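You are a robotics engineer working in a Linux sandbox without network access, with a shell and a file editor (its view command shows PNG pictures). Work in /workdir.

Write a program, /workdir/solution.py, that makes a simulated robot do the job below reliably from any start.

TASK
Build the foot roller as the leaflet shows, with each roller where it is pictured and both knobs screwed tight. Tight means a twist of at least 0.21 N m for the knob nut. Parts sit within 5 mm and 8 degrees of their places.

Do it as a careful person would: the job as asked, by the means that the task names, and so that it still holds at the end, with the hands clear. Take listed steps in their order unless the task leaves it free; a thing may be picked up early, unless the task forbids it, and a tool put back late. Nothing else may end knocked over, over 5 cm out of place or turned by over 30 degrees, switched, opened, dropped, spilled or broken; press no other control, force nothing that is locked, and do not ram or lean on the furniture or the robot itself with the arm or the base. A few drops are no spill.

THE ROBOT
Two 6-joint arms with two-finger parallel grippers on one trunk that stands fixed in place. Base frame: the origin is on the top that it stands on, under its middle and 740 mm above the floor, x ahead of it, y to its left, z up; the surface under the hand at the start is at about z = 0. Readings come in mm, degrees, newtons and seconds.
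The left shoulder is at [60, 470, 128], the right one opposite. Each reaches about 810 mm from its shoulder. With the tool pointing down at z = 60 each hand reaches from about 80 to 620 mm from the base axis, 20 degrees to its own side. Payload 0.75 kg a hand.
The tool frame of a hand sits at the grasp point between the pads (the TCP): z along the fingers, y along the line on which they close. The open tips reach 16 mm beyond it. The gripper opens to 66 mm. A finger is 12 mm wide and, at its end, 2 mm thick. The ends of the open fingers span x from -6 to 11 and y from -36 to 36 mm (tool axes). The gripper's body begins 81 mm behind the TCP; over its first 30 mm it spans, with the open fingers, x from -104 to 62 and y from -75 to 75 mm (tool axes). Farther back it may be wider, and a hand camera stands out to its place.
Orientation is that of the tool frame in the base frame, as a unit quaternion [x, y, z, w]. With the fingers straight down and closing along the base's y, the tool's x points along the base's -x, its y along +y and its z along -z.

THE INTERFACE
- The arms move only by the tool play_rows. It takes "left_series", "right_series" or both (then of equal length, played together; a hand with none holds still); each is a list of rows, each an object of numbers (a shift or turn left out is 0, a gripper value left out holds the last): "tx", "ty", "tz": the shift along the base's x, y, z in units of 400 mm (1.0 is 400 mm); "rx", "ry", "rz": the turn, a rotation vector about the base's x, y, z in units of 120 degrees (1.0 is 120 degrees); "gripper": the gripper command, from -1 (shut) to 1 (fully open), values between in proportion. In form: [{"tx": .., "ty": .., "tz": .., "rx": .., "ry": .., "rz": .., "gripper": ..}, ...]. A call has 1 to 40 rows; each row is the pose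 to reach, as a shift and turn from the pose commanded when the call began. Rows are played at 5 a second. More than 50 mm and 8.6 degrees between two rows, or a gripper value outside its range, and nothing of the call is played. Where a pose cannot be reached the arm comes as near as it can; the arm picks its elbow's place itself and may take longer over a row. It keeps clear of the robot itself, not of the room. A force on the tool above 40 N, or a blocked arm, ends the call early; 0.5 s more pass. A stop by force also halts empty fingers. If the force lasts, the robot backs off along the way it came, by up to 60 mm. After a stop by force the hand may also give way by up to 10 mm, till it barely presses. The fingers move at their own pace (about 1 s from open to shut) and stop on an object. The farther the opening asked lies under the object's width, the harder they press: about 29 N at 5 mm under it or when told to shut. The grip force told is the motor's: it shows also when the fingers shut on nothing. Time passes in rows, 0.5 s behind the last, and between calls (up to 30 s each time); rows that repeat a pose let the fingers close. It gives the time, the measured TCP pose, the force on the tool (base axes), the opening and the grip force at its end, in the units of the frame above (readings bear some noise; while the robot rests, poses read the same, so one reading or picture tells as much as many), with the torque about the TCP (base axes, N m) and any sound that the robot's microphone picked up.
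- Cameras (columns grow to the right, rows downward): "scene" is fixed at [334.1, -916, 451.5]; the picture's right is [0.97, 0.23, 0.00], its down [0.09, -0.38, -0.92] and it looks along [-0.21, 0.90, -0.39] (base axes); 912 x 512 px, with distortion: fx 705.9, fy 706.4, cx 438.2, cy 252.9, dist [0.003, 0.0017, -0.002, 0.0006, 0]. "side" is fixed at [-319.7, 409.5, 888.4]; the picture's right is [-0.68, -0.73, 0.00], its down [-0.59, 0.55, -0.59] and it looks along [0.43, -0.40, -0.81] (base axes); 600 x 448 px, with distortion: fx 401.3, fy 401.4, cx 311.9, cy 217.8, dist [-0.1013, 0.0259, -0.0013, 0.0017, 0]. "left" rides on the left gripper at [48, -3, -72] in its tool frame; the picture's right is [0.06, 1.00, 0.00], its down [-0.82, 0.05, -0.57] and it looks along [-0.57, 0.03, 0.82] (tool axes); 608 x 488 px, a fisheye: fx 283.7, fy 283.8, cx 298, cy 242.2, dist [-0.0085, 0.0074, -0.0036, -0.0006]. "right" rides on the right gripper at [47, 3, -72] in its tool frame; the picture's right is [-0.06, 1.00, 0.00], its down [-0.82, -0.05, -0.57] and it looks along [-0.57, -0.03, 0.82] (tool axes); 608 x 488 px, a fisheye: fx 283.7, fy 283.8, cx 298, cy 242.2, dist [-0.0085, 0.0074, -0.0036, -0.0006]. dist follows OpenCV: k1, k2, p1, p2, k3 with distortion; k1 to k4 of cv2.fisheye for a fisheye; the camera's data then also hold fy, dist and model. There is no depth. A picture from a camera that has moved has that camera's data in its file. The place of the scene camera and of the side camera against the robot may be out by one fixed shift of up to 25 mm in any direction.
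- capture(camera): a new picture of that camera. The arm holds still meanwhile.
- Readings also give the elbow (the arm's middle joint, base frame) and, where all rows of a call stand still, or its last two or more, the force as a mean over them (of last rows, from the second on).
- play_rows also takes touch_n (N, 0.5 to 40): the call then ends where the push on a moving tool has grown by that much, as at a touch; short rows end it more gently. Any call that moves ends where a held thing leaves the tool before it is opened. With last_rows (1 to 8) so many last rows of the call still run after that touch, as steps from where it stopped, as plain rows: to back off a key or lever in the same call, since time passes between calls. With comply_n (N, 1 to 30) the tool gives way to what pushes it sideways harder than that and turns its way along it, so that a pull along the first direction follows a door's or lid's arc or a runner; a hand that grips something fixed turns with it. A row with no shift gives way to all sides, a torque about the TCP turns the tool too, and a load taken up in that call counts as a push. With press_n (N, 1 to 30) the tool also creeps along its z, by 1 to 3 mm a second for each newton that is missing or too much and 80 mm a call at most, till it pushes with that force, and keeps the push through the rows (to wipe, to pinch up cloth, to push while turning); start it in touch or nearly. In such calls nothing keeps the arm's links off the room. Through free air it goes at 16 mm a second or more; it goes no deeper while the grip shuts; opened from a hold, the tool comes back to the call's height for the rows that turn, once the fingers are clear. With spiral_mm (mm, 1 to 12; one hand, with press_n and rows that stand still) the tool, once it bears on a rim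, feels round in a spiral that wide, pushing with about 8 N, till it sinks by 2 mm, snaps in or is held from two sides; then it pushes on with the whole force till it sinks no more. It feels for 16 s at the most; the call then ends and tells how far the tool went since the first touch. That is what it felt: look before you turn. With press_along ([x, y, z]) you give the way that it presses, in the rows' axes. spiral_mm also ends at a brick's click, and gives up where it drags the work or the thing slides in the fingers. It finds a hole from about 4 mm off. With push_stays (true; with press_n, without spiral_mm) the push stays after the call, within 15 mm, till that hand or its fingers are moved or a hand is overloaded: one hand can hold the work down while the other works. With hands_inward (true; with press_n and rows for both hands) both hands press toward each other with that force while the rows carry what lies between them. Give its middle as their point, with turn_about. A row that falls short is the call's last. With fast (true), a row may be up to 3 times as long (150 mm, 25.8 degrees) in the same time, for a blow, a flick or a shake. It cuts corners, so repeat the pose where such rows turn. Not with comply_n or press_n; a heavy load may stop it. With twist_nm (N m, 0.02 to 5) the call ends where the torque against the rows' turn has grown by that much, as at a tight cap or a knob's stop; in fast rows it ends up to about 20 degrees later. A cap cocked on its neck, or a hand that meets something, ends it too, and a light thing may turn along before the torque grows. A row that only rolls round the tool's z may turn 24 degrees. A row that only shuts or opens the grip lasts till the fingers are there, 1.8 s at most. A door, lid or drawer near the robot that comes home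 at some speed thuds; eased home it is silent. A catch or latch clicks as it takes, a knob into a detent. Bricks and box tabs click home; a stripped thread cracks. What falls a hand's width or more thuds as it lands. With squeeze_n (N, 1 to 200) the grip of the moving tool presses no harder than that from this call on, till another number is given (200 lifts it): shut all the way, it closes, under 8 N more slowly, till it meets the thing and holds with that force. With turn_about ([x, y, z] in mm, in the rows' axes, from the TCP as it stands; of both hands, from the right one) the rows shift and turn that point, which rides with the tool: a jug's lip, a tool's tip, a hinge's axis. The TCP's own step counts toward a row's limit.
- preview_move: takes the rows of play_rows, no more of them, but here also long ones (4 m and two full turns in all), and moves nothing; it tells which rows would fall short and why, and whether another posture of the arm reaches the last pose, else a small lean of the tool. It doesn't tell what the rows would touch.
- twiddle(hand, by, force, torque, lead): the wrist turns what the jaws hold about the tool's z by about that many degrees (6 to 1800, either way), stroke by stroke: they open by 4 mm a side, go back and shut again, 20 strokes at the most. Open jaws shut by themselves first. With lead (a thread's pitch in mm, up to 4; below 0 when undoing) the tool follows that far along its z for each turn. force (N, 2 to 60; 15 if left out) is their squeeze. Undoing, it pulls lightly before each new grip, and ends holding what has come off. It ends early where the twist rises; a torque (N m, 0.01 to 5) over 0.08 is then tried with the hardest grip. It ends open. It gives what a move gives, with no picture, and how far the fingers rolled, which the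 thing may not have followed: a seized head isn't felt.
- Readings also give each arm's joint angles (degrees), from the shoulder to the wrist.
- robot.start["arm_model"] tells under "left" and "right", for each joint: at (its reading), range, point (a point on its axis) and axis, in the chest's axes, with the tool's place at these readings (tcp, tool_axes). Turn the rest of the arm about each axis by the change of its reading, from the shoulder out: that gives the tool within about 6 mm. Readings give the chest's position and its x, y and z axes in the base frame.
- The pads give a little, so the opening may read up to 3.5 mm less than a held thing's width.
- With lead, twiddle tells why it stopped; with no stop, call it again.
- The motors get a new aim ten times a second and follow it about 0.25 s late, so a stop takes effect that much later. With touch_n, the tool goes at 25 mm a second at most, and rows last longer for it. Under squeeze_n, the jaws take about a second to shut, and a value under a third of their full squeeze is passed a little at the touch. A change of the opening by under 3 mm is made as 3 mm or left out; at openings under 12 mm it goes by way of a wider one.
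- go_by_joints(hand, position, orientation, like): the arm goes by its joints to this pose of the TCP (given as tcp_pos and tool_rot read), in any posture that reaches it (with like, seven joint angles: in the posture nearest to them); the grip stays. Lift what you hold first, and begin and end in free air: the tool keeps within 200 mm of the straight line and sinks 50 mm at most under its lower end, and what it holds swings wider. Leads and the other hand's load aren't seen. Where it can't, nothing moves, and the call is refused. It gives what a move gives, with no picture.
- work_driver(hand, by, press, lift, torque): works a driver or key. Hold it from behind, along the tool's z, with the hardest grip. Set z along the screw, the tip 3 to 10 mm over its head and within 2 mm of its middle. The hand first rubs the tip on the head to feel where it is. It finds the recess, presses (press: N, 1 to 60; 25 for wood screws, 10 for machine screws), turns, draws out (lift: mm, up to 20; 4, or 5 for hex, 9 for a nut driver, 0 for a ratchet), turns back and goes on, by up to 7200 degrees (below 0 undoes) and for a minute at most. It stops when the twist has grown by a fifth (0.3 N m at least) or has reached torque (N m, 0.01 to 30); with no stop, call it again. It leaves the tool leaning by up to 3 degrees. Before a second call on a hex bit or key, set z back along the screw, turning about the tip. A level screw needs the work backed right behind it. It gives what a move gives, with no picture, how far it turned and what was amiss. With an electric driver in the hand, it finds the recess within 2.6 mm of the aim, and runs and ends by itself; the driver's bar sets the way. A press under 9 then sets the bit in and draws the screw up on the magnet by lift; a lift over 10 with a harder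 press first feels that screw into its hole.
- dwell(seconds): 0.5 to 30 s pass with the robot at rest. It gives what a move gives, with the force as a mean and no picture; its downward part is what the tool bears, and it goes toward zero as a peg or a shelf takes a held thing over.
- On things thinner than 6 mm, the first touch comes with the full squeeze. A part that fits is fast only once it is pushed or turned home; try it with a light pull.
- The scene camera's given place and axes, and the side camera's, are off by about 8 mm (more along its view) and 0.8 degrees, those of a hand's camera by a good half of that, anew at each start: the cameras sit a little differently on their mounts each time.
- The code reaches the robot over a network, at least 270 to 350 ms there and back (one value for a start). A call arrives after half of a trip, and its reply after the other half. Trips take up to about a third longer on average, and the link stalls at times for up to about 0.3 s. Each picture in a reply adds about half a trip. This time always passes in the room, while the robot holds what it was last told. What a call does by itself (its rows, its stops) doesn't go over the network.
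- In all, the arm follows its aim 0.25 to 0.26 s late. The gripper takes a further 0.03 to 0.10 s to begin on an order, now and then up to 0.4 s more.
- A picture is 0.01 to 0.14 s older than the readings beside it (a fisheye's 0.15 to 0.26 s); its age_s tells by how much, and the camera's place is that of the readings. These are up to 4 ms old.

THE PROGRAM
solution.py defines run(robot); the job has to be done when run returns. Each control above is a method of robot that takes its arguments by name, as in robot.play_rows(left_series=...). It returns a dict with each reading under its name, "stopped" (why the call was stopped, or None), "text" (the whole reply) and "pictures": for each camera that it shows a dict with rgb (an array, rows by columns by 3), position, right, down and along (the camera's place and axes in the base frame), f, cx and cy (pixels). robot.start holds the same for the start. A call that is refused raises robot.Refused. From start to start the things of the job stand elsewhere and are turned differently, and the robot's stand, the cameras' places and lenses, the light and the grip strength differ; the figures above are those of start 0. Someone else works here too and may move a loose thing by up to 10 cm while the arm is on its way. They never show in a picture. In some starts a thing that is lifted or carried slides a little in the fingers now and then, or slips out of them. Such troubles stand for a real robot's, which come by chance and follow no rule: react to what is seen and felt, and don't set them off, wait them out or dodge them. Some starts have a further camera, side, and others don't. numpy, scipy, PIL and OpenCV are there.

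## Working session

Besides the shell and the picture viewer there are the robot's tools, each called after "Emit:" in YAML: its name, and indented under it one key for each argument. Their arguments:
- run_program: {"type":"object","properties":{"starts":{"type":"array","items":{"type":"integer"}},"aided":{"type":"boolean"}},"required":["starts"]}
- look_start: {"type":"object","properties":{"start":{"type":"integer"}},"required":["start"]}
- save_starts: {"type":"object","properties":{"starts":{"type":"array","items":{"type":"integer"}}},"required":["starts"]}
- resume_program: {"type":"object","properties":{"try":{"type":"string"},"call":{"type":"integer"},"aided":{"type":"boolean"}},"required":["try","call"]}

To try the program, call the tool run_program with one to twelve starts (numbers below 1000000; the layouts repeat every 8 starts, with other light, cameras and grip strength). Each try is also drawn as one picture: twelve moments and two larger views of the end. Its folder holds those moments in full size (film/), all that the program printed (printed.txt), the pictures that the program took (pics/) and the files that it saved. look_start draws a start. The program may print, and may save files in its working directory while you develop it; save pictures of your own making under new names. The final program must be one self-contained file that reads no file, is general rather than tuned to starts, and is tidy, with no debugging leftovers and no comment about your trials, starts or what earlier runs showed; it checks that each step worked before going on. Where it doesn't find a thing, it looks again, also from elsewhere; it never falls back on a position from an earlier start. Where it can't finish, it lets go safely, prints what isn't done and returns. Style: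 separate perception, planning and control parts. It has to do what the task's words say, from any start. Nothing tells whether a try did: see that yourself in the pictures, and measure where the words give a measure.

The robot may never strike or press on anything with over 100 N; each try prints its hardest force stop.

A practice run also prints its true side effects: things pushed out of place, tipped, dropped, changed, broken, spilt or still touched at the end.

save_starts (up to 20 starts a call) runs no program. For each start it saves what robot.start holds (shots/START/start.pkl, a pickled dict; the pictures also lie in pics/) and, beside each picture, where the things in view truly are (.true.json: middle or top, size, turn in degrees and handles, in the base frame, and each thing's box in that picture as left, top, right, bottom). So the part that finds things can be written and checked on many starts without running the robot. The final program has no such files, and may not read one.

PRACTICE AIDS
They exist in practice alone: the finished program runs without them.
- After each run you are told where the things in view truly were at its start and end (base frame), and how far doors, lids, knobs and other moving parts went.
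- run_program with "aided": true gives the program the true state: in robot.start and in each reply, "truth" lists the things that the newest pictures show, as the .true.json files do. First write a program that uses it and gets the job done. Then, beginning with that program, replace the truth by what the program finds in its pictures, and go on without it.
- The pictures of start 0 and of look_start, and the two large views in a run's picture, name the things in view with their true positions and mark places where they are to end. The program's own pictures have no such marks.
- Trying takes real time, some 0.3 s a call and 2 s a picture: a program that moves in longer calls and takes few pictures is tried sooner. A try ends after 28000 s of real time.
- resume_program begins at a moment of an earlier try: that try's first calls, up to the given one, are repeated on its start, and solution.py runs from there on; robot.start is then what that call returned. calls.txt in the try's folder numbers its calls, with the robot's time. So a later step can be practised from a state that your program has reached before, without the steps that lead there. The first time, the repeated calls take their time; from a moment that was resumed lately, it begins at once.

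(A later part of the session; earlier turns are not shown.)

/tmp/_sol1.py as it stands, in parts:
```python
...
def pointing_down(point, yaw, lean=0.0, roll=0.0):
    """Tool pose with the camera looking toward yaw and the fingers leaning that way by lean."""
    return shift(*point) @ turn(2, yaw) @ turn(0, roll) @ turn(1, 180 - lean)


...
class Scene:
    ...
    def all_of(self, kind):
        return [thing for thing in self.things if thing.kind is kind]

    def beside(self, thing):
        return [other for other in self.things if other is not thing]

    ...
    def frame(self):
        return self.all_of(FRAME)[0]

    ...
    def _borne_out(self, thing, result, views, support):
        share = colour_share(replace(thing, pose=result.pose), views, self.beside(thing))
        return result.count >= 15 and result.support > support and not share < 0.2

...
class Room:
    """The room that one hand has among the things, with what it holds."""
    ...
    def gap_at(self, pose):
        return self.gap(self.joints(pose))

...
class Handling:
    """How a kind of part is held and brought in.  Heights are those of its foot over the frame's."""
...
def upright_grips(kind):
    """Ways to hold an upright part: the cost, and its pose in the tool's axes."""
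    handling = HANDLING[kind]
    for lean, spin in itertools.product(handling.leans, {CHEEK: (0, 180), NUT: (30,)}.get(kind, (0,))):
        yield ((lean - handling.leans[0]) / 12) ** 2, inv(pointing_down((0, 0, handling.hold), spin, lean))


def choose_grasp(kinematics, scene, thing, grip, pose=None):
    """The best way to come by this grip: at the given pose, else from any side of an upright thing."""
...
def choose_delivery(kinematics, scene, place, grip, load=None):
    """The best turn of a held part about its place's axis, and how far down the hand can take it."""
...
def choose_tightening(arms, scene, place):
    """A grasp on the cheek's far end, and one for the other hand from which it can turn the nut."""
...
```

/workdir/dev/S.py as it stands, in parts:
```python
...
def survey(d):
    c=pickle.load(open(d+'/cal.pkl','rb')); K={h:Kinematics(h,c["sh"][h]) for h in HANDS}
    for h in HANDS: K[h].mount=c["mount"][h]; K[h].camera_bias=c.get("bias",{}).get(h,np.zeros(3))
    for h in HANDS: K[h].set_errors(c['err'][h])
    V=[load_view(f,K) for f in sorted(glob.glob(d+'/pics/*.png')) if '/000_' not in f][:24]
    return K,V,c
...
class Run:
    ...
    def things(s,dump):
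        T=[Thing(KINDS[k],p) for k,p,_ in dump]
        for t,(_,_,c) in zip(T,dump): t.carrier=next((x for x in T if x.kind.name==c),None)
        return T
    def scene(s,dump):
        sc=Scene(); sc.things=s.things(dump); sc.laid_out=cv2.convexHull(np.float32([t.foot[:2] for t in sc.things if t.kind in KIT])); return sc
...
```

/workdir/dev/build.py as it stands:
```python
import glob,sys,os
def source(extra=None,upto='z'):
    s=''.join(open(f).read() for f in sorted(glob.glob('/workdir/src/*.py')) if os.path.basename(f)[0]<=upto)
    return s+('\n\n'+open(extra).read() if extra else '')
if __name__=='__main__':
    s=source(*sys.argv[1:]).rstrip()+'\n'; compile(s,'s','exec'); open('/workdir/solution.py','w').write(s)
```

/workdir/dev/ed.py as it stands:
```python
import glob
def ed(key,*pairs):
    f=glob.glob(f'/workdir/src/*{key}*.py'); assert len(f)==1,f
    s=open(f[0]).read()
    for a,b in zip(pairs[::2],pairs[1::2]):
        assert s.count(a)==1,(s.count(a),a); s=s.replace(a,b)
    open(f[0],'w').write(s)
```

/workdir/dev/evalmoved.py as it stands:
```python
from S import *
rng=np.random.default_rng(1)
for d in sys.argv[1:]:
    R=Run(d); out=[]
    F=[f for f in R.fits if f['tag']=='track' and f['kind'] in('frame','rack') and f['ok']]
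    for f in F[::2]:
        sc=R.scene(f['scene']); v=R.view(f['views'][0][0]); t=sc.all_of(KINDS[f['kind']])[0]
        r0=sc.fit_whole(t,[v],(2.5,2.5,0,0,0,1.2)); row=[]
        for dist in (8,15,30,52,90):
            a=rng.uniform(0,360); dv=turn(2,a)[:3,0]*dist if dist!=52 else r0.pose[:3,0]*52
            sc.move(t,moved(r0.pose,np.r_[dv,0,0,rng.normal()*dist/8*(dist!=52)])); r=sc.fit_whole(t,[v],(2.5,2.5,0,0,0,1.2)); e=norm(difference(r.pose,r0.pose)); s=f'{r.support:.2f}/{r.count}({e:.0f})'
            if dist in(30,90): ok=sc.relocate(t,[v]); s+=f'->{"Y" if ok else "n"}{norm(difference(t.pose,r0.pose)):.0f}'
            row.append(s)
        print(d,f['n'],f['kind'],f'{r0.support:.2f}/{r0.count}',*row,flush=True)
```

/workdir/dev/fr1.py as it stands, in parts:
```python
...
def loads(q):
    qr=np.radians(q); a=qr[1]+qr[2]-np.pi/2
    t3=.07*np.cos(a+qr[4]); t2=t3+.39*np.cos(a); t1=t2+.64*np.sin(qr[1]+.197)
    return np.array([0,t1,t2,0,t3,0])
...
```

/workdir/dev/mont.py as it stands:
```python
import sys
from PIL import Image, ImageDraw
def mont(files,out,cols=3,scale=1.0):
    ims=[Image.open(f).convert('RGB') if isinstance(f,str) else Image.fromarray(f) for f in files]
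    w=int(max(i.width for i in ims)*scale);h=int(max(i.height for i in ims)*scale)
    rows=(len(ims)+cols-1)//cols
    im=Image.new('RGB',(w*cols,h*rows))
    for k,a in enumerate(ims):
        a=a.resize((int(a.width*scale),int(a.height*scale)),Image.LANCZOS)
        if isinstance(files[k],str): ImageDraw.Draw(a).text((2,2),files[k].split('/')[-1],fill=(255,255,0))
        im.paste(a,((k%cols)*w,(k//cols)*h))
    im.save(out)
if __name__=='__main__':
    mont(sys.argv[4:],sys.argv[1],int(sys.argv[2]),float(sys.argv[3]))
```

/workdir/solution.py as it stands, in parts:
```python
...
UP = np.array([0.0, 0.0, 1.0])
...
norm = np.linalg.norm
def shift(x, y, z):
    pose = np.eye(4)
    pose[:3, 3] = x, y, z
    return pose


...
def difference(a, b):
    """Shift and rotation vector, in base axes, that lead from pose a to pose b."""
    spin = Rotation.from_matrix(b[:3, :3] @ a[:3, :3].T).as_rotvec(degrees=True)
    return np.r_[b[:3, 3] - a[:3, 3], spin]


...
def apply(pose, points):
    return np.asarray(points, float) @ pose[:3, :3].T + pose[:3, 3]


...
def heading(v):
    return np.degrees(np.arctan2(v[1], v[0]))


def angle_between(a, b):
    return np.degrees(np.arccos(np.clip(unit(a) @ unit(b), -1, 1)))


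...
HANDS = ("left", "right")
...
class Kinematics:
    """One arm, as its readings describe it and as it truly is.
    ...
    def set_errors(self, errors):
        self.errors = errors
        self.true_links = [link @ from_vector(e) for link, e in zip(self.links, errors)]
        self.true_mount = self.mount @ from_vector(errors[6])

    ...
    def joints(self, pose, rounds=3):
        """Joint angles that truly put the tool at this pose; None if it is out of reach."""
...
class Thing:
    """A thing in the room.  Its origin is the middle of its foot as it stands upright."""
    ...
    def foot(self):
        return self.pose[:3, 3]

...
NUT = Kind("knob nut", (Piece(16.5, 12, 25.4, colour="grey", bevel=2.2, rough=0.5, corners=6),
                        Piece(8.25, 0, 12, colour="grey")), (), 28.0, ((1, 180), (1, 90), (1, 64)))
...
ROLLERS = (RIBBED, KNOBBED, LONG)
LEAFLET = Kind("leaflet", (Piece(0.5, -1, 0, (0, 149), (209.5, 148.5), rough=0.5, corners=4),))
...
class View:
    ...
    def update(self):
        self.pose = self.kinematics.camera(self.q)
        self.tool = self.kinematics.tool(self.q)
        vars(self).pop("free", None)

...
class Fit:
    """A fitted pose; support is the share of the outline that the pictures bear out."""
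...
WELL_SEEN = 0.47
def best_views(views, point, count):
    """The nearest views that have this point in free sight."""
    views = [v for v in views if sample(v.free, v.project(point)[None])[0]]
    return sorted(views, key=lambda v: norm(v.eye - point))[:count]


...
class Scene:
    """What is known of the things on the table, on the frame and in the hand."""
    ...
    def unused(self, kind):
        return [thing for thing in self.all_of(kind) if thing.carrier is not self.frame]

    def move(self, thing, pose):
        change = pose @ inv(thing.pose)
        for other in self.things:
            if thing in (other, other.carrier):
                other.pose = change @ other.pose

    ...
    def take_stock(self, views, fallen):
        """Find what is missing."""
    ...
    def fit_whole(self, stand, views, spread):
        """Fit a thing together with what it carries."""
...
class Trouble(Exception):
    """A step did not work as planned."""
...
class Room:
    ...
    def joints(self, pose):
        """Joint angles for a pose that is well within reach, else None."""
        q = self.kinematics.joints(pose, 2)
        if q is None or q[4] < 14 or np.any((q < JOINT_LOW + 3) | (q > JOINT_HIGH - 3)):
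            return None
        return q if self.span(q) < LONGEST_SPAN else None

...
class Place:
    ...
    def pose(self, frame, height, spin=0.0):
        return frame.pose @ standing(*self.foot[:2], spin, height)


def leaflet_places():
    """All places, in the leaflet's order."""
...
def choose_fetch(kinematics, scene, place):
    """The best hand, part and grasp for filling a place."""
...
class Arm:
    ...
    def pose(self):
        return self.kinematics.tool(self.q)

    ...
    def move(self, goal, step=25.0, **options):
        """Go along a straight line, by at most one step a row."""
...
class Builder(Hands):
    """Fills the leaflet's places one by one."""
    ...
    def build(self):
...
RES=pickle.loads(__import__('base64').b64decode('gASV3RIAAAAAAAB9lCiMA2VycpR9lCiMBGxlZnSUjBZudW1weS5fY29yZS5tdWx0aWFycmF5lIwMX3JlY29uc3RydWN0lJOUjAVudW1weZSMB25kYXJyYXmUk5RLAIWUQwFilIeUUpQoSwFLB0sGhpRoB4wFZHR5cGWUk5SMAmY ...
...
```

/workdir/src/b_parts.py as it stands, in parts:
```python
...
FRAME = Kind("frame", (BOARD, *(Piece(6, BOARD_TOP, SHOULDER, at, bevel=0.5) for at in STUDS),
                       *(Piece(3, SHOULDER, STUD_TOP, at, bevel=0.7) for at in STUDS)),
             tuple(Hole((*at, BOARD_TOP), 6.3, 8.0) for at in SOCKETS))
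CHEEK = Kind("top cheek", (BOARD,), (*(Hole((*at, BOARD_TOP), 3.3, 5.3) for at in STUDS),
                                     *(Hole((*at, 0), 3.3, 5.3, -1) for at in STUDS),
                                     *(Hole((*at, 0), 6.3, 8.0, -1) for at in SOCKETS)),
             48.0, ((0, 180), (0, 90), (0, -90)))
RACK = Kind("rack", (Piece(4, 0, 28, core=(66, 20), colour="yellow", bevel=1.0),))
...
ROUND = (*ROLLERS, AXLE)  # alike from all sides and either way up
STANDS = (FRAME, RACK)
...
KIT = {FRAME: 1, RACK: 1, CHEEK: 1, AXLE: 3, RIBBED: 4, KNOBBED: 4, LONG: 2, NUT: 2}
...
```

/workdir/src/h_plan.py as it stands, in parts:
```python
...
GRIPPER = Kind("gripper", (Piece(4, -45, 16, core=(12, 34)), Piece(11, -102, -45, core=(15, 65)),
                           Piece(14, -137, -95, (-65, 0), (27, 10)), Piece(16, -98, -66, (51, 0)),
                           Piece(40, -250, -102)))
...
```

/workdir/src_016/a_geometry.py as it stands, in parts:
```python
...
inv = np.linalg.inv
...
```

```bash
cd /workdir/dev; python3 - <<'E'
from ed import ed
ed('g_scene','''    def track(self, thing, views, play=2.5):
        """Measure a thing on the table anew, near its known place; False if it is not seen there."""
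        size = norm(thing.kind.pieces[0].points, axis=1).max()
        spin = 0.0 if thing.kind in ROUND and thing.upright else np.degrees(play / size)
        covered = any(other.carrier is thing and other.kind in ROLLERS for other in self.things)
        result = self.fit_whole(thing, views, (play, play, 0.0 if covered else 0.5, 0, 0, spin))
        if thing.kind in STANDS:
            seen = result.count >= 20 and result.support > WELL_SEEN - 0.05 * (result.count > 80)
        else:
            seen = self._borne_out(thing, result, views, WELL_SEEN)
''','''    def fit_stand(self, stand, views):
        """Fit the frame or the rack.  Long edges and evenly spaced holes also fit a lengthwise shift."""
        covered = any(other.carrier is stand and other.kind in ROLLERS for other in self.things)
        spread = (2.5, 2.5, 0.0 if covered else 0.5, 0, 0, 1.5)
        near = self.fit_whole(stand, views, spread)
        rivals = [self.fit_whole(stand, views, spread, near.pose @ shift(way, 0, 0))
                  for way in np.arange(-52, 53, 13)]
        rival = max(rivals, key=lambda result: result.evidence)
        if rival.evidence > near.evidence + 5 and rival.support > near.support + 0.03:
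            return self.fit_whole(stand, views, spread, rival.pose)
        return near

    def track(self, thing, views):
        """Measure a thing on the table anew, near its known place; False if it is not seen there."""
        if thing.kind in STANDS:
            result = self.fit_stand(thing, views)
            seen = result.count >= 20 and result.support > WELL_SEEN - 0.04 * (result.count > 150)
        else:
            size = norm(thing.kind.pieces[0].points, axis=1).max()
            spin = 0.0 if thing.kind in ROUND and thing.upright else np.degrees(2.5 / size)
            result = fit(thing, views, (2.5, 2.5, 0.5, 0, 0, spin), self.things)
            seen = self._borne_out(thing, result, views, WELL_SEEN)
''','def fit_whole(self, stand, views, spread):\n        """Fit a thing together with what it carries."""','def fit_whole(self, stand, views, spread, start=None):\n        """Fit a stand together with what it carries, beginning at its known pose or at another."""',
'''        return fit(Thing(replace(stand.kind, pieces=tuple(pieces)), stand.pose), views, spread, others)''','''        whole = Thing(replace(stand.kind, pieces=tuple(pieces)), stand.pose if start is None else start)
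        return fit(whole, views, spread, others)''',
'''            for play in (8, 4, 2):
                result = self.fit_whole(stand, best_views(views, stand.foot, 6), (play, play, 0, 0, 0, play / 2))
                self.move(stand, result.pose)
''','''            near = best_views(views, stand.foot, 6) or views
            for play in (8, 4):
                self.move(stand, self.fit_whole(stand, near, (play, play, 0, 0, 0, play / 2)).pose)
            result = self.fit_stand(stand, near)
''','''                if result.count > 80 and result.support < WELL_SEEN:''','''                if result.count > 80 and result.support < WELL_SEEN - 0.04:''')
E
cat > wrap.py <<'E'
import pickle,time,functools,traceback
np.set_printoptions(precision=1,suppress=True,linewidth=200,floatmode='fixed')
OUT=open('out.txt','w'); G={'n':0,'t':0,'truth':None,'B':None}; FITS=[]; STATES={}; MOVES=[]
def say(*a): print(f"#{G['n']} {G['t']:.0f}s",*a,file=OUT,flush=True)
class Proxy:
    def __init__(s,r): s.r=r; s.start=r.start; s.Refused=r.Refused
    def __getattr__(s,k):
        f=getattr(s.r,k)
        def g(**a):
            G['B'] and hasattr(G['B'],'places') and _state(G['B']); G['n']+=1; x=f(**a); G['t']=x.get('time_s',G['t']); G['truth']=x.get('truth') or G['truth']
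            extra=[l for l in x['text'].split('\n') if l and not l.startswith(('time_s','left_','right_','chest','left joints','right joints'))]
            if k!='capture' and (extra or x.get('stopped')): say('   ',k,'|'.join(extra)[:400])
            return x
        return g
def vec(p): return np.r_[p[:3,3],heading(p[:3,0]),angle_between(p[:3,2],UP)]
def terr(t):
    c=[x for x in G['truth'] or [] if x['name'].endswith(t.kind.name)]
    if not c: return ''
    x=min(c,key=lambda x:norm(x['centre']-t.middle)); return f"err{t.middle-x['centre']} ttilt {x['tilt']} tyaw {x['yaw']:.0f}"
def hook(cls,name,after=None,before=None):
    f=getattr(cls,name)
    @functools.wraps(f)
    def g(s,*a,**k):
        b=before(s,*a,**k) if before else None
        r=f(s,*a,**k)
        if after: after(s,r,b,*a,**k)
        return r
    setattr(cls,name,g)
_fit=fit
def fit(*a,**k):
    r=_fit(*a,**k); G['fit']=r; G.setdefault('fits',[]).append(r); return r
def dump(sc): return [(t.kind.name,t.pose,t.carrier.kind.name if t.carrier else None) for t in sc.things]
def rec(tag):
    def before(s,t,vs,*a,**k): G['fits']=[]; return t.pose,dump(s)
    def after(s,r,b,t,vs,*a,**k):
        vs=vs if isinstance(vs,list) else [vs]; f=next((x for x in G['fits'] if np.allclose(x.pose,t.pose)),max(G['fits'],key=lambda x:x.support,default=Fit(t.pose)))
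        FITS.append(dict(tag=tag,n=G['n'],kind=t.kind.name,before=b[0],scene=b[1],pose=t.pose,views=[(getattr(v,'n',None),v.hand,v.opening) for v in vs],ok=r,support=f.support,truth=G['truth']))
        say('  ',tag,t.kind.name,'ok' if r else 'FAIL',f'{f.support:.2f}/{f.count}',vec(t.pose),'d',difference(b[0],f.pose)[:3],terr(t))
    return dict(before=before,after=after)
for n in('track','track_seated','track_held','relocate'): hook(Scene,n,**rec(n))
hook(Scene,'review',before=lambda s,v:list(s.things),after=lambda s,r,b,v:[say('  LOSE',t.kind.name,vec(t.pose)) for t in b if t not in s.things])
hook(Scene,'take_stock',before=lambda s,*a,**k:len(s.things),after=lambda s,r,b,*a,**k:say('  STOCK',[(t.kind.name,vec(t.pose),terr(t)) for t in s.things[b:]] if b else len(s.things),'missing',[k.name for k in +s.missing]))
def _look(s,v,b): v.n=G['n']; G.setdefault('views',{})[v.n]=(v.hand,v.opening)
hook(Arm,'look',after=_look)
def _settle(s,r,b,goal,point=(0,0,0),**k):
    if G['n']>b or not r: say('   settle',r,G['n']-b,apply(goal,point)-apply(s.pose,point),difference(s.pose,goal)[3:],'F',s.force)
hook(Arm,'settle',before=lambda s,*a,**k:G['n'],after=_settle)
def _move(s,r,b,goal,*a,**k):
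    if k.get('touching') or s.pushing: say('   move miss',difference(goal,s.pose),'F',s.force,'foot',s.load.foot if s.load else '', 'PUSH' if s.pushing and not k.get('touching') else '')
hook(Arm,'move',after=_move)
hook(Arm,'play',before=lambda s,*a,**k:(s.q.copy(),s.aim.copy()),after=lambda s,r,b,aims,*a,**k:MOVES.append((G['n'],s.hand,b[0],b[1],np.array(aims),s.q.copy(),s.force,s.load.kind.name if s.load else None,s.opening,G['t'])))
hook(Arm,'set_opening',after=lambda s,r,b,o,**k:o==0 and not G.get('turning') and say('   grip',s.opening,s.reply[s.hand+'_finger_force']))
hook(Arm,'roll',after=lambda s,r,b,a,st,**k:st<20 and say(f'   roll q6 {s.q[5]:.1f} aim {s.aim[5]:.1f} twist {s.twist:.2f} open {s.opening} F',s.force,s.pose[:3,3]))
hook(Builder,'turn_home',before=lambda s,*a:G.__setitem__('turning',1),after=lambda s,*a:(G.__setitem__('turning',0),say(f' TIGHT {s.arm.twist:.2f}')))
hook(Hands,'close_on',before=lambda s,g,*a,**k:say(' close_on',g.thing.kind.name,g.hand,vec(g.pose),f'cost {g.cost:.1f}'))
hook(Hands,'put_down',before=lambda s,g:say(' PUT_DOWN'))
hook(Hands,'search',before=lambda s,g:say(' SEARCH',g))
hook(Builder,'line_up',before=lambda s,p,sp,n:say(' line_up',sp,n))
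hook(Builder,'complete',before=lambda s,p:say('FILL',p.name))
def _state(s):
    STATES[G['n']]=dict(things=dump(s.scene),done=[p.done for p in s.places],hand=s.arm.hand,arms={a.hand:dict(aim=a.aim.copy(),grip=a.grip,squeezing=a.squeezing,steadying=a.steadying) for a in (s.arm,s.other)},load=[a.hand for a in (s.arm,s.other) if a.load],extra=dict(laid_out=s.scene.laid_out,mishaps=list(s.scene.mishaps)))
_ti=Trouble.__init__
def _t(s,*a): say('TROUBLE',*a); _ti(s,*a)
Trouble.__init__=_t
hook(Builder,'__init__',before=lambda s,r:G.__setitem__('B',s))
_run=run
def run(robot):
    try: _run(Proxy(robot)); say('END',sum(p.done for p in G['B'].places),'cpu',round(time.process_time()))
    except SystemExit: pass
    except BaseException: say('CRASH',traceback.format_exc()); raise
    finally:
        K={k.hand:k for k in G['B'].kinematics}; _state(G['B'])
        pickle.dump(dict(err={h:K[h].errors for h in HANDS},mount={h:K[h].mount for h in HANDS},bias={h:K[h].camera_bias for h in HANDS},sh={h:K[h].shoulder for h in HANDS},fits=FITS,states=STATES,moves=MOVES,views=G.get('views')),open('cal.pkl','wb'))
E
cat > resume.py <<'E'
"""python3 resume.py RUN CALL [extra.py ...] : builds a solution.py that goes on from that state"""
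import sys,pickle,base64,build
run,call=sys.argv[1],int(sys.argv[2])
c=pickle.load(open(f'/workdir/runs/{run}/cal.pkl','rb'))
blob=base64.b64encode(pickle.dumps(dict({k:c[k] for k in('err','mount','bias','sh')},state=c['states'][call],n=call))).decode()
s=build.source('wrap.py')+f"\nRES=pickle.loads(__import__('base64').b64decode('{blob}'))\n"+'''
KINDS={k.name:k for k in (*KIT,LEAFLET,GRIPPER)}
def make_kinematics(start,h):
    k=Kinematics(h,RES['sh'][h]); k.mount=RES['mount'][h]; k.camera_bias=RES['bias'][h]; k.set_errors(RES['err'][h]); return k
def _restore(s):
    st=RES['state']; D=[d for d in st['things'] if d[0]!='gripper']; T=[Thing(KINDS[k],p) for k,p,_ in D]
    if s.arm.hand!=st['hand']: s.arm,s.other=s.other,s.arm
    for a in (s.arm,s.other): vars(a).update(st['arms'][a.hand])
    s.scene.things=T+[s.other.body]; vars(s.scene).update(st['extra'])
    for t,(_,_,c) in zip(T,D):
        t.carrier=next((x for x in T if x.kind.name==c),None)
        if c=='gripper':
            a=next((a for a in (s.arm,s.other) if a.hand in st['load']),None)
            if a: a.load,t.carrier=t,a.body
            else: s.scene.things.remove(t)
    for p,d in zip(s.places,st['done']):
        p.done=d
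        p.part=next((t for t in T if t.kind is p.kind and t.carrier is s.scene.frame and norm(t.foot-p.pose(s.scene.frame,p.foot[2])[:3,3])<12),None)
Builder.survey=_restore
_c=Builder.complete
Builder.complete=lambda s,p:None if p.done else _c(s,p)
_P=Proxy.__init__
def _p(s,r):
    _P(s,r); G['n']=RES['n']; s.start=s.dwell(seconds=0.5)
Proxy.__init__=_p
'''+''.join('\n'+open(f).read() for f in sys.argv[3:])
compile(s,'s','exec'); open('/workdir/solution.py','w').write(s)
E
sed -i 's/r=sc.fit_whole(t,\[v\],(2.5,2.5,0,0,0,1.2))/r=sc.fit_stand(t,[v])/; s/F\[::2\]/F[:18:2]/' evalmoved.py
cat > evalplan.py <<'E'
from S import *
for d in sys.argv[1:]:
    K,V,_=survey('/workdir/runs/'+d); sc=Scene(); sc.take_stock(V); A=list(K.values()); out=[]; t0=time.time()
    pickle.dump(([(t.kind.name,t.pose,t.carrier and t.carrier.kind.name) for t in sc.things],sc.laid_out),open(f'/tmp/scene_{d}.pkl','wb'))
    print(d,'missing',[k.name for k in sc.missing])
    for p in leaflet_places():
        g=choose_fetch(A,sc,p); out.append(f'{g.hand[0]}{g.cost:.0f}' if g.cost<np.inf else 'INF')
        t=g.thing if g.cost<np.inf else sc.unused(p.kind)[0]; t.pose=p.pose(sc.frame,p.foot[2]); t.carrier=sc.frame
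        if p.kind is NUT:
            for sp in (0,20,40):
                t.pose=p.pose(sc.frame,p.foot[2],sp); s,g=choose_tightening(A,sc,p); out.append(f'[{g.hand[0]} {s.cost:.1f} {g.cost:.1f} lean {180-vec(s.pose)[4]:.0f} q6 {K[g.hand].joints(g.pose)[5]:.0f}]' if g.cost<np.inf else '[INF]')
    print(*out,f'{time.time()-t0:.0f}s',flush=True)
E
(python3 evalmoved.py 013_start3;  python3 evalplan.py 009_start12 009_start14 009_start15) > /tmp/a.txt 2>&1 & python3 evalplan.py 013_start0 013_start1 009_start2 013_start3 013_start5; wait; cat /tmp/a.txt
```

```text
013_start0 missing []
013_start3 59 rack 0.72/313 0.72/313(0) 0.72/313(1) 0.35/259(48)->Y1 0.72/313(1) 0.28/288(86)->Y0
013_start3 70 frame 0.79/151 0.79/150(0) 0.79/150(1) 0.79/150(0)->Y1 0.79/150(1) 0.50/93(51)->Y1
013_start3 85 frame 0.70/263 0.69/264(0) 0.69/265(0) 0.37/293(20)->Y0 0.69/265(0) 0.20/151(89)->Y0
013_start3 90 rack 0.73/247 0.73/248(1) 0.73/248(1) 0.29/215(50)->Y1 0.73/248(1) 0.22/182(91)->Y1
013_start3 101 frame 0.75/270 0.76/271(0) 0.75/271(0) 0.26/291(28)->Y0 0.76/271(0) 0.16/289(91)->Y0
013_start3 117 rack 0.83/182 0.83/182(0) 0.83/182(0) 0.83/182(0)->Y1 0.83/182(1) 0.14/80(91)->Y0
013_start3 127 frame 0.70/324 0.70/323(0) 0.70/323(0) 0.70/323(0)->Y0 0.70/323(0) 0.14/203(87)->Y0
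013_start3 140 frame 0.69/343 0.69/343(0) 0.26/359(14) 0.25/333(22)->Y0 0.69/343(0) 0.21/342(90)->Y0
013_start3 165 frame 0.68/467 0.68/467(0) 0.68/467(0) 0.29/375(72)->Y0 0.68/467(0) 0.20/510(91)->Y0
009_start12 missing []
Traceback (most recent call last):
  File "/workdir/dev/evalplan.py", line 11, in <module>
    t.pose=p.pose(sc.frame,p.foot[2],sp); s,g=choose_tightening(A,sc,p); out.append(f'[{g.hand[0]} {s.cost:.1f} {g.cost:.1f} lean {180-vec(s.pose)[4]:.0f} q6 {K[g.hand].joints(g.pose)[5]:.0f}]' if g.cost<np.inf else '[INF]')
                                              ~~~~~~~~~~~~~~~~~^^^^^^^^
  File "/tmp/_sol3.py", line 1434, in choose_tightening
    tool = nut.pose @ turn(2, spin) @ inv(nut_grip)
           ^^^^^^^^
AttributeError: 'NoneType' object has no attribute 'pose'Traceback (most recent call last):
  File "/workdir/dev/evalplan.py", line 11, in <module>
    t.pose=p.pose(sc.frame,p.foot[2],sp); s,g=choose_tightening(A,sc,p); out.append(f'[{g.hand[0]} {s.cost:.1f} {g.cost:.1f} lean {180-vec(s.pose)[4]:.0f} q6 {K[g.hand].joints(g.pose)[5]:.0f}]' if g.cost<np.inf else '[INF]')
                                              ~~~~~~~~~~~~~~~~~^^^^^^^^
  File "/tmp/_sol0.py", line 1434, in choose_tightening
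    tool = nut.pose @ turn(2, spin) @ inv(nut_grip)
           ^^^^^^^^
AttributeError: 'NoneType' object has no attribute 'pose'
```

```bash
cd /workdir/dev; sed -i 's/t.carrier=sc.frame$/t.carrier=sc.frame; p.part=t/' evalplan.py; (python3 evalplan.py 009_start12 009_start14 009_start15 013_start5) > /tmp/a.txt 2>&1 & python3 evalplan.py 013_start0 013_start1 009_start2 013_start3; wait; cat /tmp/a.txt
```

```text
013_start0 missing []
l1 l0 l0 l3 r6 r2 r2 l3 l0 l10 r1 r1 r2 r2 l0 [l 0.0 0.1 lean 35 q6 -66] [l 0.0 0.2 lean 35 q6 -26] [l 0.0 0.1 lean 35 q6 -46] r3 [r 0.2 0.3 lean 35 q6 -32] [r 0.2 0.3 lean 35 q6 -52] [r 0.2 0.3 lean 35 q6 -72] 13s
013_start1 missing []
l0 l0 l0 l2 l1 r3 r3 l2 l0 r2 r0 r3 l2 r3 l6 [l 0.1 0.3 lean 35 q6 -75] [l 0.1 0.3 lean 35 q6 -35] [l 0.1 0.2 lean 35 q6 -55] r9 [r 0.1 0.2 lean 35 q6 -50] [r 0.1 0.2 lean 35 q6 -70] [r 0.1 0.3 lean 35 q6 -30] 9s
009_start2 missing []
r0 r0 r1 r2 r2 l3 l3 r2 r1 l1 l0 l2 r1 l4 r1 [r 0.0 0.1 lean 35 q6 -59] [r 0.0 0.2 lean 35 q6 -79] [r 0.0 0.1 lean 35 q6 -39] r13 [l 0.3 0.4 lean 35 q6 -78] [l 0.3 0.4 lean 35 q6 -38] [l 0.3 0.3 lean 35 q6 -58] 8s
013_start3 missing []
l0 l0 l1 l3 l2 r2 r2 l2 l1 r18 r0 r3 l3 r3 l1 [l 0.0 0.1 lean 35 q6 -50] [l 0.0 0.1 lean 35 q6 -70] [l 0.0 0.2 lean 35 q6 -30] r2 [r 0.4 0.5 lean 35 q6 -79] [r 0.4 0.5 lean 35 q6 -39] [r 0.4 0.5 lean 35 q6 -59] 10s
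009_start12 missing []
l0 l0 l1 l2 l5 r3 l2 l2 l0 r7 r0 r3 l1 r4 l1 [l 0.1 0.3 lean 35 q6 -74] [l 0.1 0.3 lean 35 q6 -34] [l 0.1 0.2 lean 35 q6 -54] INF [r 0.1 0.2 lean 35 q6 -52] [r 0.1 0.2 lean 35 q6 -72] [r 0.1 0.3 lean 35 q6 -32] 12s
009_start14 missing []
l0 l0 l0 l2 l1 l3 l2 l1 l0 r3 r1 l5 l9 r7 l0 [l 0.1 0.2 lean 35 q6 -66] [l 0.1 0.2 lean 35 q6 -26] [l 0.1 0.2 lean 35 q6 -46] l1 [r 0.2 0.4 lean 35 q6 -47] [r 0.2 0.4 lean 35 q6 -67] [r 0.2 0.5 lean 35 q6 -27] 11s
009_start15 missing []
l0 l0 l1 l3 l2 r3 l2 l2 l0 r6 r0 r2 l3 r3 l0 [l 0.1 0.2 lean 35 q6 -67] [l 0.1 0.3 lean 35 q6 -27] [l 0.1 0.2 lean 35 q6 -47] INF [r 0.2 0.3 lean 35 q6 -46] [r 0.2 0.3 lean 35 q6 -66] [r 0.2 0.4 lean 35 q6 -26] 9s
013_start5 missing []
r0 r0 r1 r2 r2 l3 l2 r2 r1 l1 l0 l2 r1 l3 r1 [r 0.0 0.1 lean 35 q6 -57] [r 0.0 0.1 lean 35 q6 -77] [r 0.0 0.1 lean 35 q6 -37] l2 [l 0.2 0.4 lean 35 q6 -85] [l 0.2 0.3 lean 35 q6 -45] [l 0.2 0.3 lean 35 q6 -65] 8s
```

```bash
cd /workdir/dev; cat >> S.py <<'E'
LAY=['013_start0','013_start1','009_start2','013_start3','009_start12','013_start5','009_start14','009_start15']
def layout(k):
    d=LAY[k]; c=pickle.load(open(f'/workdir/runs/{d}/cal.pkl','rb')); K={h:Kinematics(h,c["sh"][h]) for h in HANDS}
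    for h in HANDS: K[h].mount=c["mount"][h]; K[h].set_errors(c['err'][h])
    dump,hull=pickle.load(open(f'/workdir/dev/scenes/scene_{d}.pkl','rb')); sc=Scene(); sc.things=Run.things(None,dump); sc.laid_out=hull; return K,sc
E
mkdir -p scenes; cp /tmp/scene_*.pkl scenes/; python3 - <<'E'
from S import *
for k in range(8):
    K,sc=layout(k); sc.things=[t for t in sc.things if t.kind in(FRAME,RACK,NUT,LEAFLET)]
    for p in leaflet_places()[:-2]: sc.things.append(Thing(p.kind,p.pose(sc.frame,p.foot[2]),sc.frame))
    print(k,'frame',vec(sc.frame.pose))
    for t in sc.all_of(NUT):
        print('  nut',vec(t.pose),'in frame',apply(inv(sc.frame.pose),t.foot),[(h[0],[round(float(choose_grasp(K[h],sc,t,g).cost),1) for _,g in upright_grips(NUT)]) for h in HANDS])
    for p in leaflet_places()[-2:]: print('  ',p.name,[(h[0],[round(float(choose_delivery(K[h],sc,p,g).cost),1) for _,g in upright_grips(NUT)]) for h in HANDS])
E
```

```text
0 frame [171.36 -23.     1.47 -96.52   0.  ]
  nut [  77.37 -107.55    0.02    1.2     0.  ] in frame [ 94.68 -83.77  -1.44] [('l', [inf, inf, 2.1, inf]), ('r', [inf, inf, 0.8, 0.9])]
  nut [ 84.52 124.27  -0.4    5.75   0.  ] in frame [-136.45 -103.     -1.87] [('l', [0.0, 0.0, 0.0, 0.9]), ('r', [inf, 3.3, 1.8, inf])]
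   left knob nut [('l', [0.0, 0.0, 0.0, 0.1]), ('r', [inf, 3.0, 0.6, 4.1])]
   right knob nut [('l', [inf, inf, 3.2, inf]), ('r', [0.0, 0.0, 0.0, 0.0])]
1 frame [191.86  19.11   0.71 -86.87   0.  ]
  nut [111.2   65.69  -0.49   8.83   0.  ] in frame [-50.92 -78.    -1.2 ] [('l', [inf, inf, inf, 4.5]), ('r', [inf, inf, inf, 5.7])]
  nut [116.18 -31.92   0.01 -12.55   0.  ] in frame [ 46.82 -78.34  -0.7 ] [('l', [inf, inf, 5.5, 6.8]), ('r', [inf, inf, 6.7, 7.1])]
   left knob nut [('l', [0.0, 0.0, 0.0, 0.0]), ('r', [inf, inf, 3.3, inf])]
   right knob nut [('l', [inf, inf, 0.9, 4.9]), ('r', [0.0, 0.0, 0.0, 0.1])]
2 frame [171.31 -18.22   2.09  96.41   0.  ]
  nut [248.23 -98.22   1.5  -20.2    0.  ] in frame [-88.09 -67.5   -0.59] [('l', [inf, inf, inf, inf]), ('r', [inf, inf, 9.1, inf])]
  nut [290.99  26.87   1.39  -1.23   0.  ] in frame [  31.44 -123.97   -0.7 ] [('l', [0.1, 0.1, 0.2, 0.5]), ('r', [0.9, 0.1, 0.1, 2.1])]
   left knob nut [('l', [inf, inf, 3.4, inf]), ('r', [0.0, 0.0, 0.0, 0.0])]
   right knob nut [('l', [0.0, 0.0, 0.0, 0.1]), ('r', [inf, 3.4, 0.7, 4.5])]
3 frame [ 161.1     9.63    1.55 -110.14    0.  ]
  nut [  55.08 -109.96   -0.01  -22.42    0.  ] in frame [148.79 -58.34  -1.55] [('l', [11.1, inf, inf, inf]), ('r', [1.7, 1.1, 0.2, 1.9])]
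  nut [ 54.46  97.06   0.5  -20.09   0.  ] in frame [ -45.36 -130.22   -1.05] [('l', [0.6, 0.1, 0.1, 2.0]), ('r', [12.1, inf, inf, inf])]
   left knob nut [('l', [0.0, 0.0, 0.0, 0.0]), ('r', [inf, inf, 2.4, inf])]
   right knob nut [('l', [inf, 2.8, 0.5, 4.0]), ('r', [0.0, 0.0, 0.0, 0.0])]
4 frame [184.7   22.86   1.91 -86.43   0.  ]
  nut [113.68   0.86   0.71 -20.88   0.  ] in frame [ 17.53 -72.25  -1.19] [('l', [inf, inf, inf, inf]), ('r', [inf, inf, inf, inf])]
  nut [ 69.73 117.93   0.83 -12.54   0.  ] in frame [-102.05 -108.82   -1.07] [('l', [0.6, 0.3, 0.5, 0.4]), ('r', [inf, 1.1, 0.4, inf])]
   left knob nut [('l', [0.0, 0.0, 0.0, 0.0]), ('r', [inf, inf, inf, inf])]
   right knob nut [('l', [inf, 3.3, 0.7, 4.4]), ('r', [0.0, 0.0, 0.0, 0.1])]
5 frame [170.25  -6.51   2.25  99.96   0.  ]
  nut [283.13 -59.59   1.3   -5.71   0.  ] in frame [ -71.81 -101.99   -0.96] [('l', [7.3, 2.6, 0.1, 7.7]), ('r', [3.0, 0.7, 0.8, 0.1])]
  nut [253.59  58.26   1.17  22.68   0.  ] in frame [ 49.38 -93.29  -1.09] [('l', [inf, 5.9, 0.6, 0.2]), ('r', [inf, inf, inf, inf])]
   left knob nut [('l', [inf, inf, 2.3, inf]), ('r', [0.0, 0.0, 0.0, 0.0])]
   right knob nut [('l', [0.0, 0.0, 0.0, 0.0]), ('r', [inf, inf, 1.2, 5.5])]
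6 frame [186.68  69.04   2.1  -90.62   0.  ]
  nut [ 62.33 151.49   1.37  -2.43   0.  ] in frame [ -81.1  -125.24   -0.73] [('l', [0.0, 0.0, 0.0, 0.0]), ('r', [inf, inf, 0.8, inf])]
  nut [75.19 91.24  1.11 23.62  0.  ] in frame [ -20.98 -111.73   -0.99] [('l', [0.0, 0.1, 0.2, 2.0]), ('r', [3.5, 13.0, inf, inf])]
   left knob nut [('l', [0.0, 0.0, 0.0, 0.0]), ('r', [inf, inf, inf, inf])]
   right knob nut [('l', [2.5, 0.4, 0.0, 1.7]), ('r', [0.1, 0.0, 0.0, 0.6])]
7 frame [201.07   4.01   2.87 -91.89   0.  ]
  nut [33.8  90.62  1.13 19.7   0.  ] in frame [ -81.03 -170.04   -1.74] [('l', [0.1, 0.1, 0.2, 1.9]), ('r', [10.9, inf, inf, inf])]
  nut [104.77 -13.63   1.04   8.6    0.  ] in frame [ 20.81 -95.66  -1.83] [('l', [inf, inf, inf, inf]), ('r', [inf, inf, inf, inf])]
   left knob nut [('l', [0.0, 0.0, 0.0, 0.0]), ('r', [inf, inf, 2.5, inf])]
   right knob nut [('l', [inf, inf, 1.8, inf]), ('r', [0.0, 0.0, 0.0, 0.0])]
```

```bash
cd /workdir/dev; python3 - <<'E'
from ed import ed
ed('i_choose','NUT: Handling(21, (5, 15, 25, -10),','NUT: Handling(21, (8, 0, 16, 24, -10, 33, -22),',
'''    for lean, spin in itertools.product(handling.leans, {CHEEK: (0, 180), NUT: (30,)}.get(kind, (0,))):
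        yield ((lean - handling.leans[0]) / 12) ** 2, inv(pointing_down((0, 0, handling.hold), spin, lean))''',
'''    sides = {CHEEK: ((0, 0), (0, 180)), NUT: ((0, 30), (1, 15), (1, 45), (2.5, 0))}.get(kind, ((0, 0),))
    for (cost, spin), lean in itertools.product(sides, handling.leans):
        yield cost + ((lean - handling.leans[0]) / 12) ** 2, inv(pointing_down((0, 0, handling.hold), spin, lean))''')
E
python3 - <<'E'
from S import *
for k in (0,1,2,4,5,7):
    K,sc=layout(k); sc.things=[t for t in sc.things if t.kind in(FRAME,RACK,NUT,LEAFLET)]
    def best(t,h):
        G=[(c+g.cost,g) for c,gr in upright_grips(NUT) for g in [choose_grasp(K[h],sc,t,gr)]]; c,g=min(G,key=lambda x:x[0])
        return f'{h[0]} {c:.1f} gap {Room(K[h],sc.beside(t),g.opening).gap_at(g.pose):.0f} lean {heading(-g.grip[(2,0),2]):.0f} yaw {heading(-g.pose[:3,0]):.0f}' if c<np.inf else h[0]+' inf'
    early=[[best(t,h) for h in HANDS] for t in sc.all_of(NUT)]
    for p in leaflet_places()[:-2]: sc.things.append(Thing(p.kind,p.pose(sc.frame,p.foot[2]),sc.frame))
    for t,e in zip(sc.all_of(NUT),early): print(k,t.foot,[best(t,h) for h in HANDS],'early',e)
E
```

```text
0 [  77.37 -107.55    0.02] ['l 5.9 gap 6 lean 24 yaw -29', 'r 3.0 gap 9 lean 24 yaw 31'] early ['l 1.9 gap 13 lean 16 yaw -74', 'r 0.4 gap 14 lean 8 yaw 31']
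0 [ 84.52 124.27  -0.4 ] ['l 0.0 gap 13 lean 8 yaw -84', 'r 3.4 gap 12 lean 16 yaw 111'] early ['l 0.0 gap 13 lean 8 yaw -84', 'r 1.6 gap 12 lean 16 yaw 96']
1 [111.2   65.69  -0.49] ['l 5.8 gap 8 lean 24 yaw 54', 'r 4.2 gap 8 lean 24 yaw 54'] early ['l 0.4 gap 13 lean 8 yaw -21', 'r 1.1 gap 12 lean 8 yaw 84']
1 [116.18 -31.92   0.01] ['l 5.6 gap 5 lean 24 yaw -43', 'r 6.8 gap 5 lean 24 yaw -43'] early ['l 0.6 gap 13 lean 8 yaw -163', 'r 0.5 gap 14 lean 8 yaw 17']
2 [248.23 -98.22   1.5 ] ['l 10.2 gap 12 lean 33 yaw -140', 'r 5.3 gap 14 lean 33 yaw 130'] early ['l 2.9 gap 14 lean 24 yaw -110', 'r 1.1 gap 11 lean 16 yaw 130']
2 [290.99  26.87   1.39] ['l 0.1 gap 18 lean 8 yaw -31', 'r 0.5 gap 18 lean 8 yaw 89'] early ['l 0.1 gap 18 lean 8 yaw -31', 'r 0.5 gap 18 lean 8 yaw 89']
4 [113.68   0.86   0.71] ['l inf', 'r inf'] early ['l 0.6 gap 14 lean 16 yaw -111', 'r 0.2 gap 16 lean 8 yaw 129']
4 [ 69.73 117.93   0.83] ['l 0.2 gap 11 lean 8 yaw -43', 'r 1.3 gap 16 lean 16 yaw 77'] early ['l 0.0 gap 17 lean 8 yaw -103', 'r 1.3 gap 16 lean 16 yaw 77']
5 [283.13 -59.59   1.3 ] ['l 1.9 gap 17 lean 24 yaw -96', 'r 0.6 gap 20 lean 0 yaw 24'] early ['l 1.1 gap 17 lean 16 yaw -96', 'r 0.0 gap 13 lean 8 yaw 84']
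5 [253.59  58.26   1.17] ['l 1.7 gap 19 lean 0 yaw -22', 'r 3.5 gap 17 lean 24 yaw 128'] early ['l 0.0 gap 18 lean 8 yaw -67', 'r 0.6 gap 13 lean 16 yaw 53']
7 [33.8  90.62  1.13] ['l 0.1 gap 13 lean 8 yaw -70', 'r 3.7 gap 10 lean 0 yaw 110'] early ['l 0.1 gap 13 lean 8 yaw -70', 'r 3.7 gap 10 lean 0 yaw 110']
7 [104.77 -13.63   1.04] ['l 2.1 gap 10 lean 0 yaw -156', 'r 2.3 gap 9 lean 0 yaw 144'] early ['l 0.3 gap 17 lean 8 yaw -141', 'r 0.7 gap 10 lean 0 yaw 39']
```

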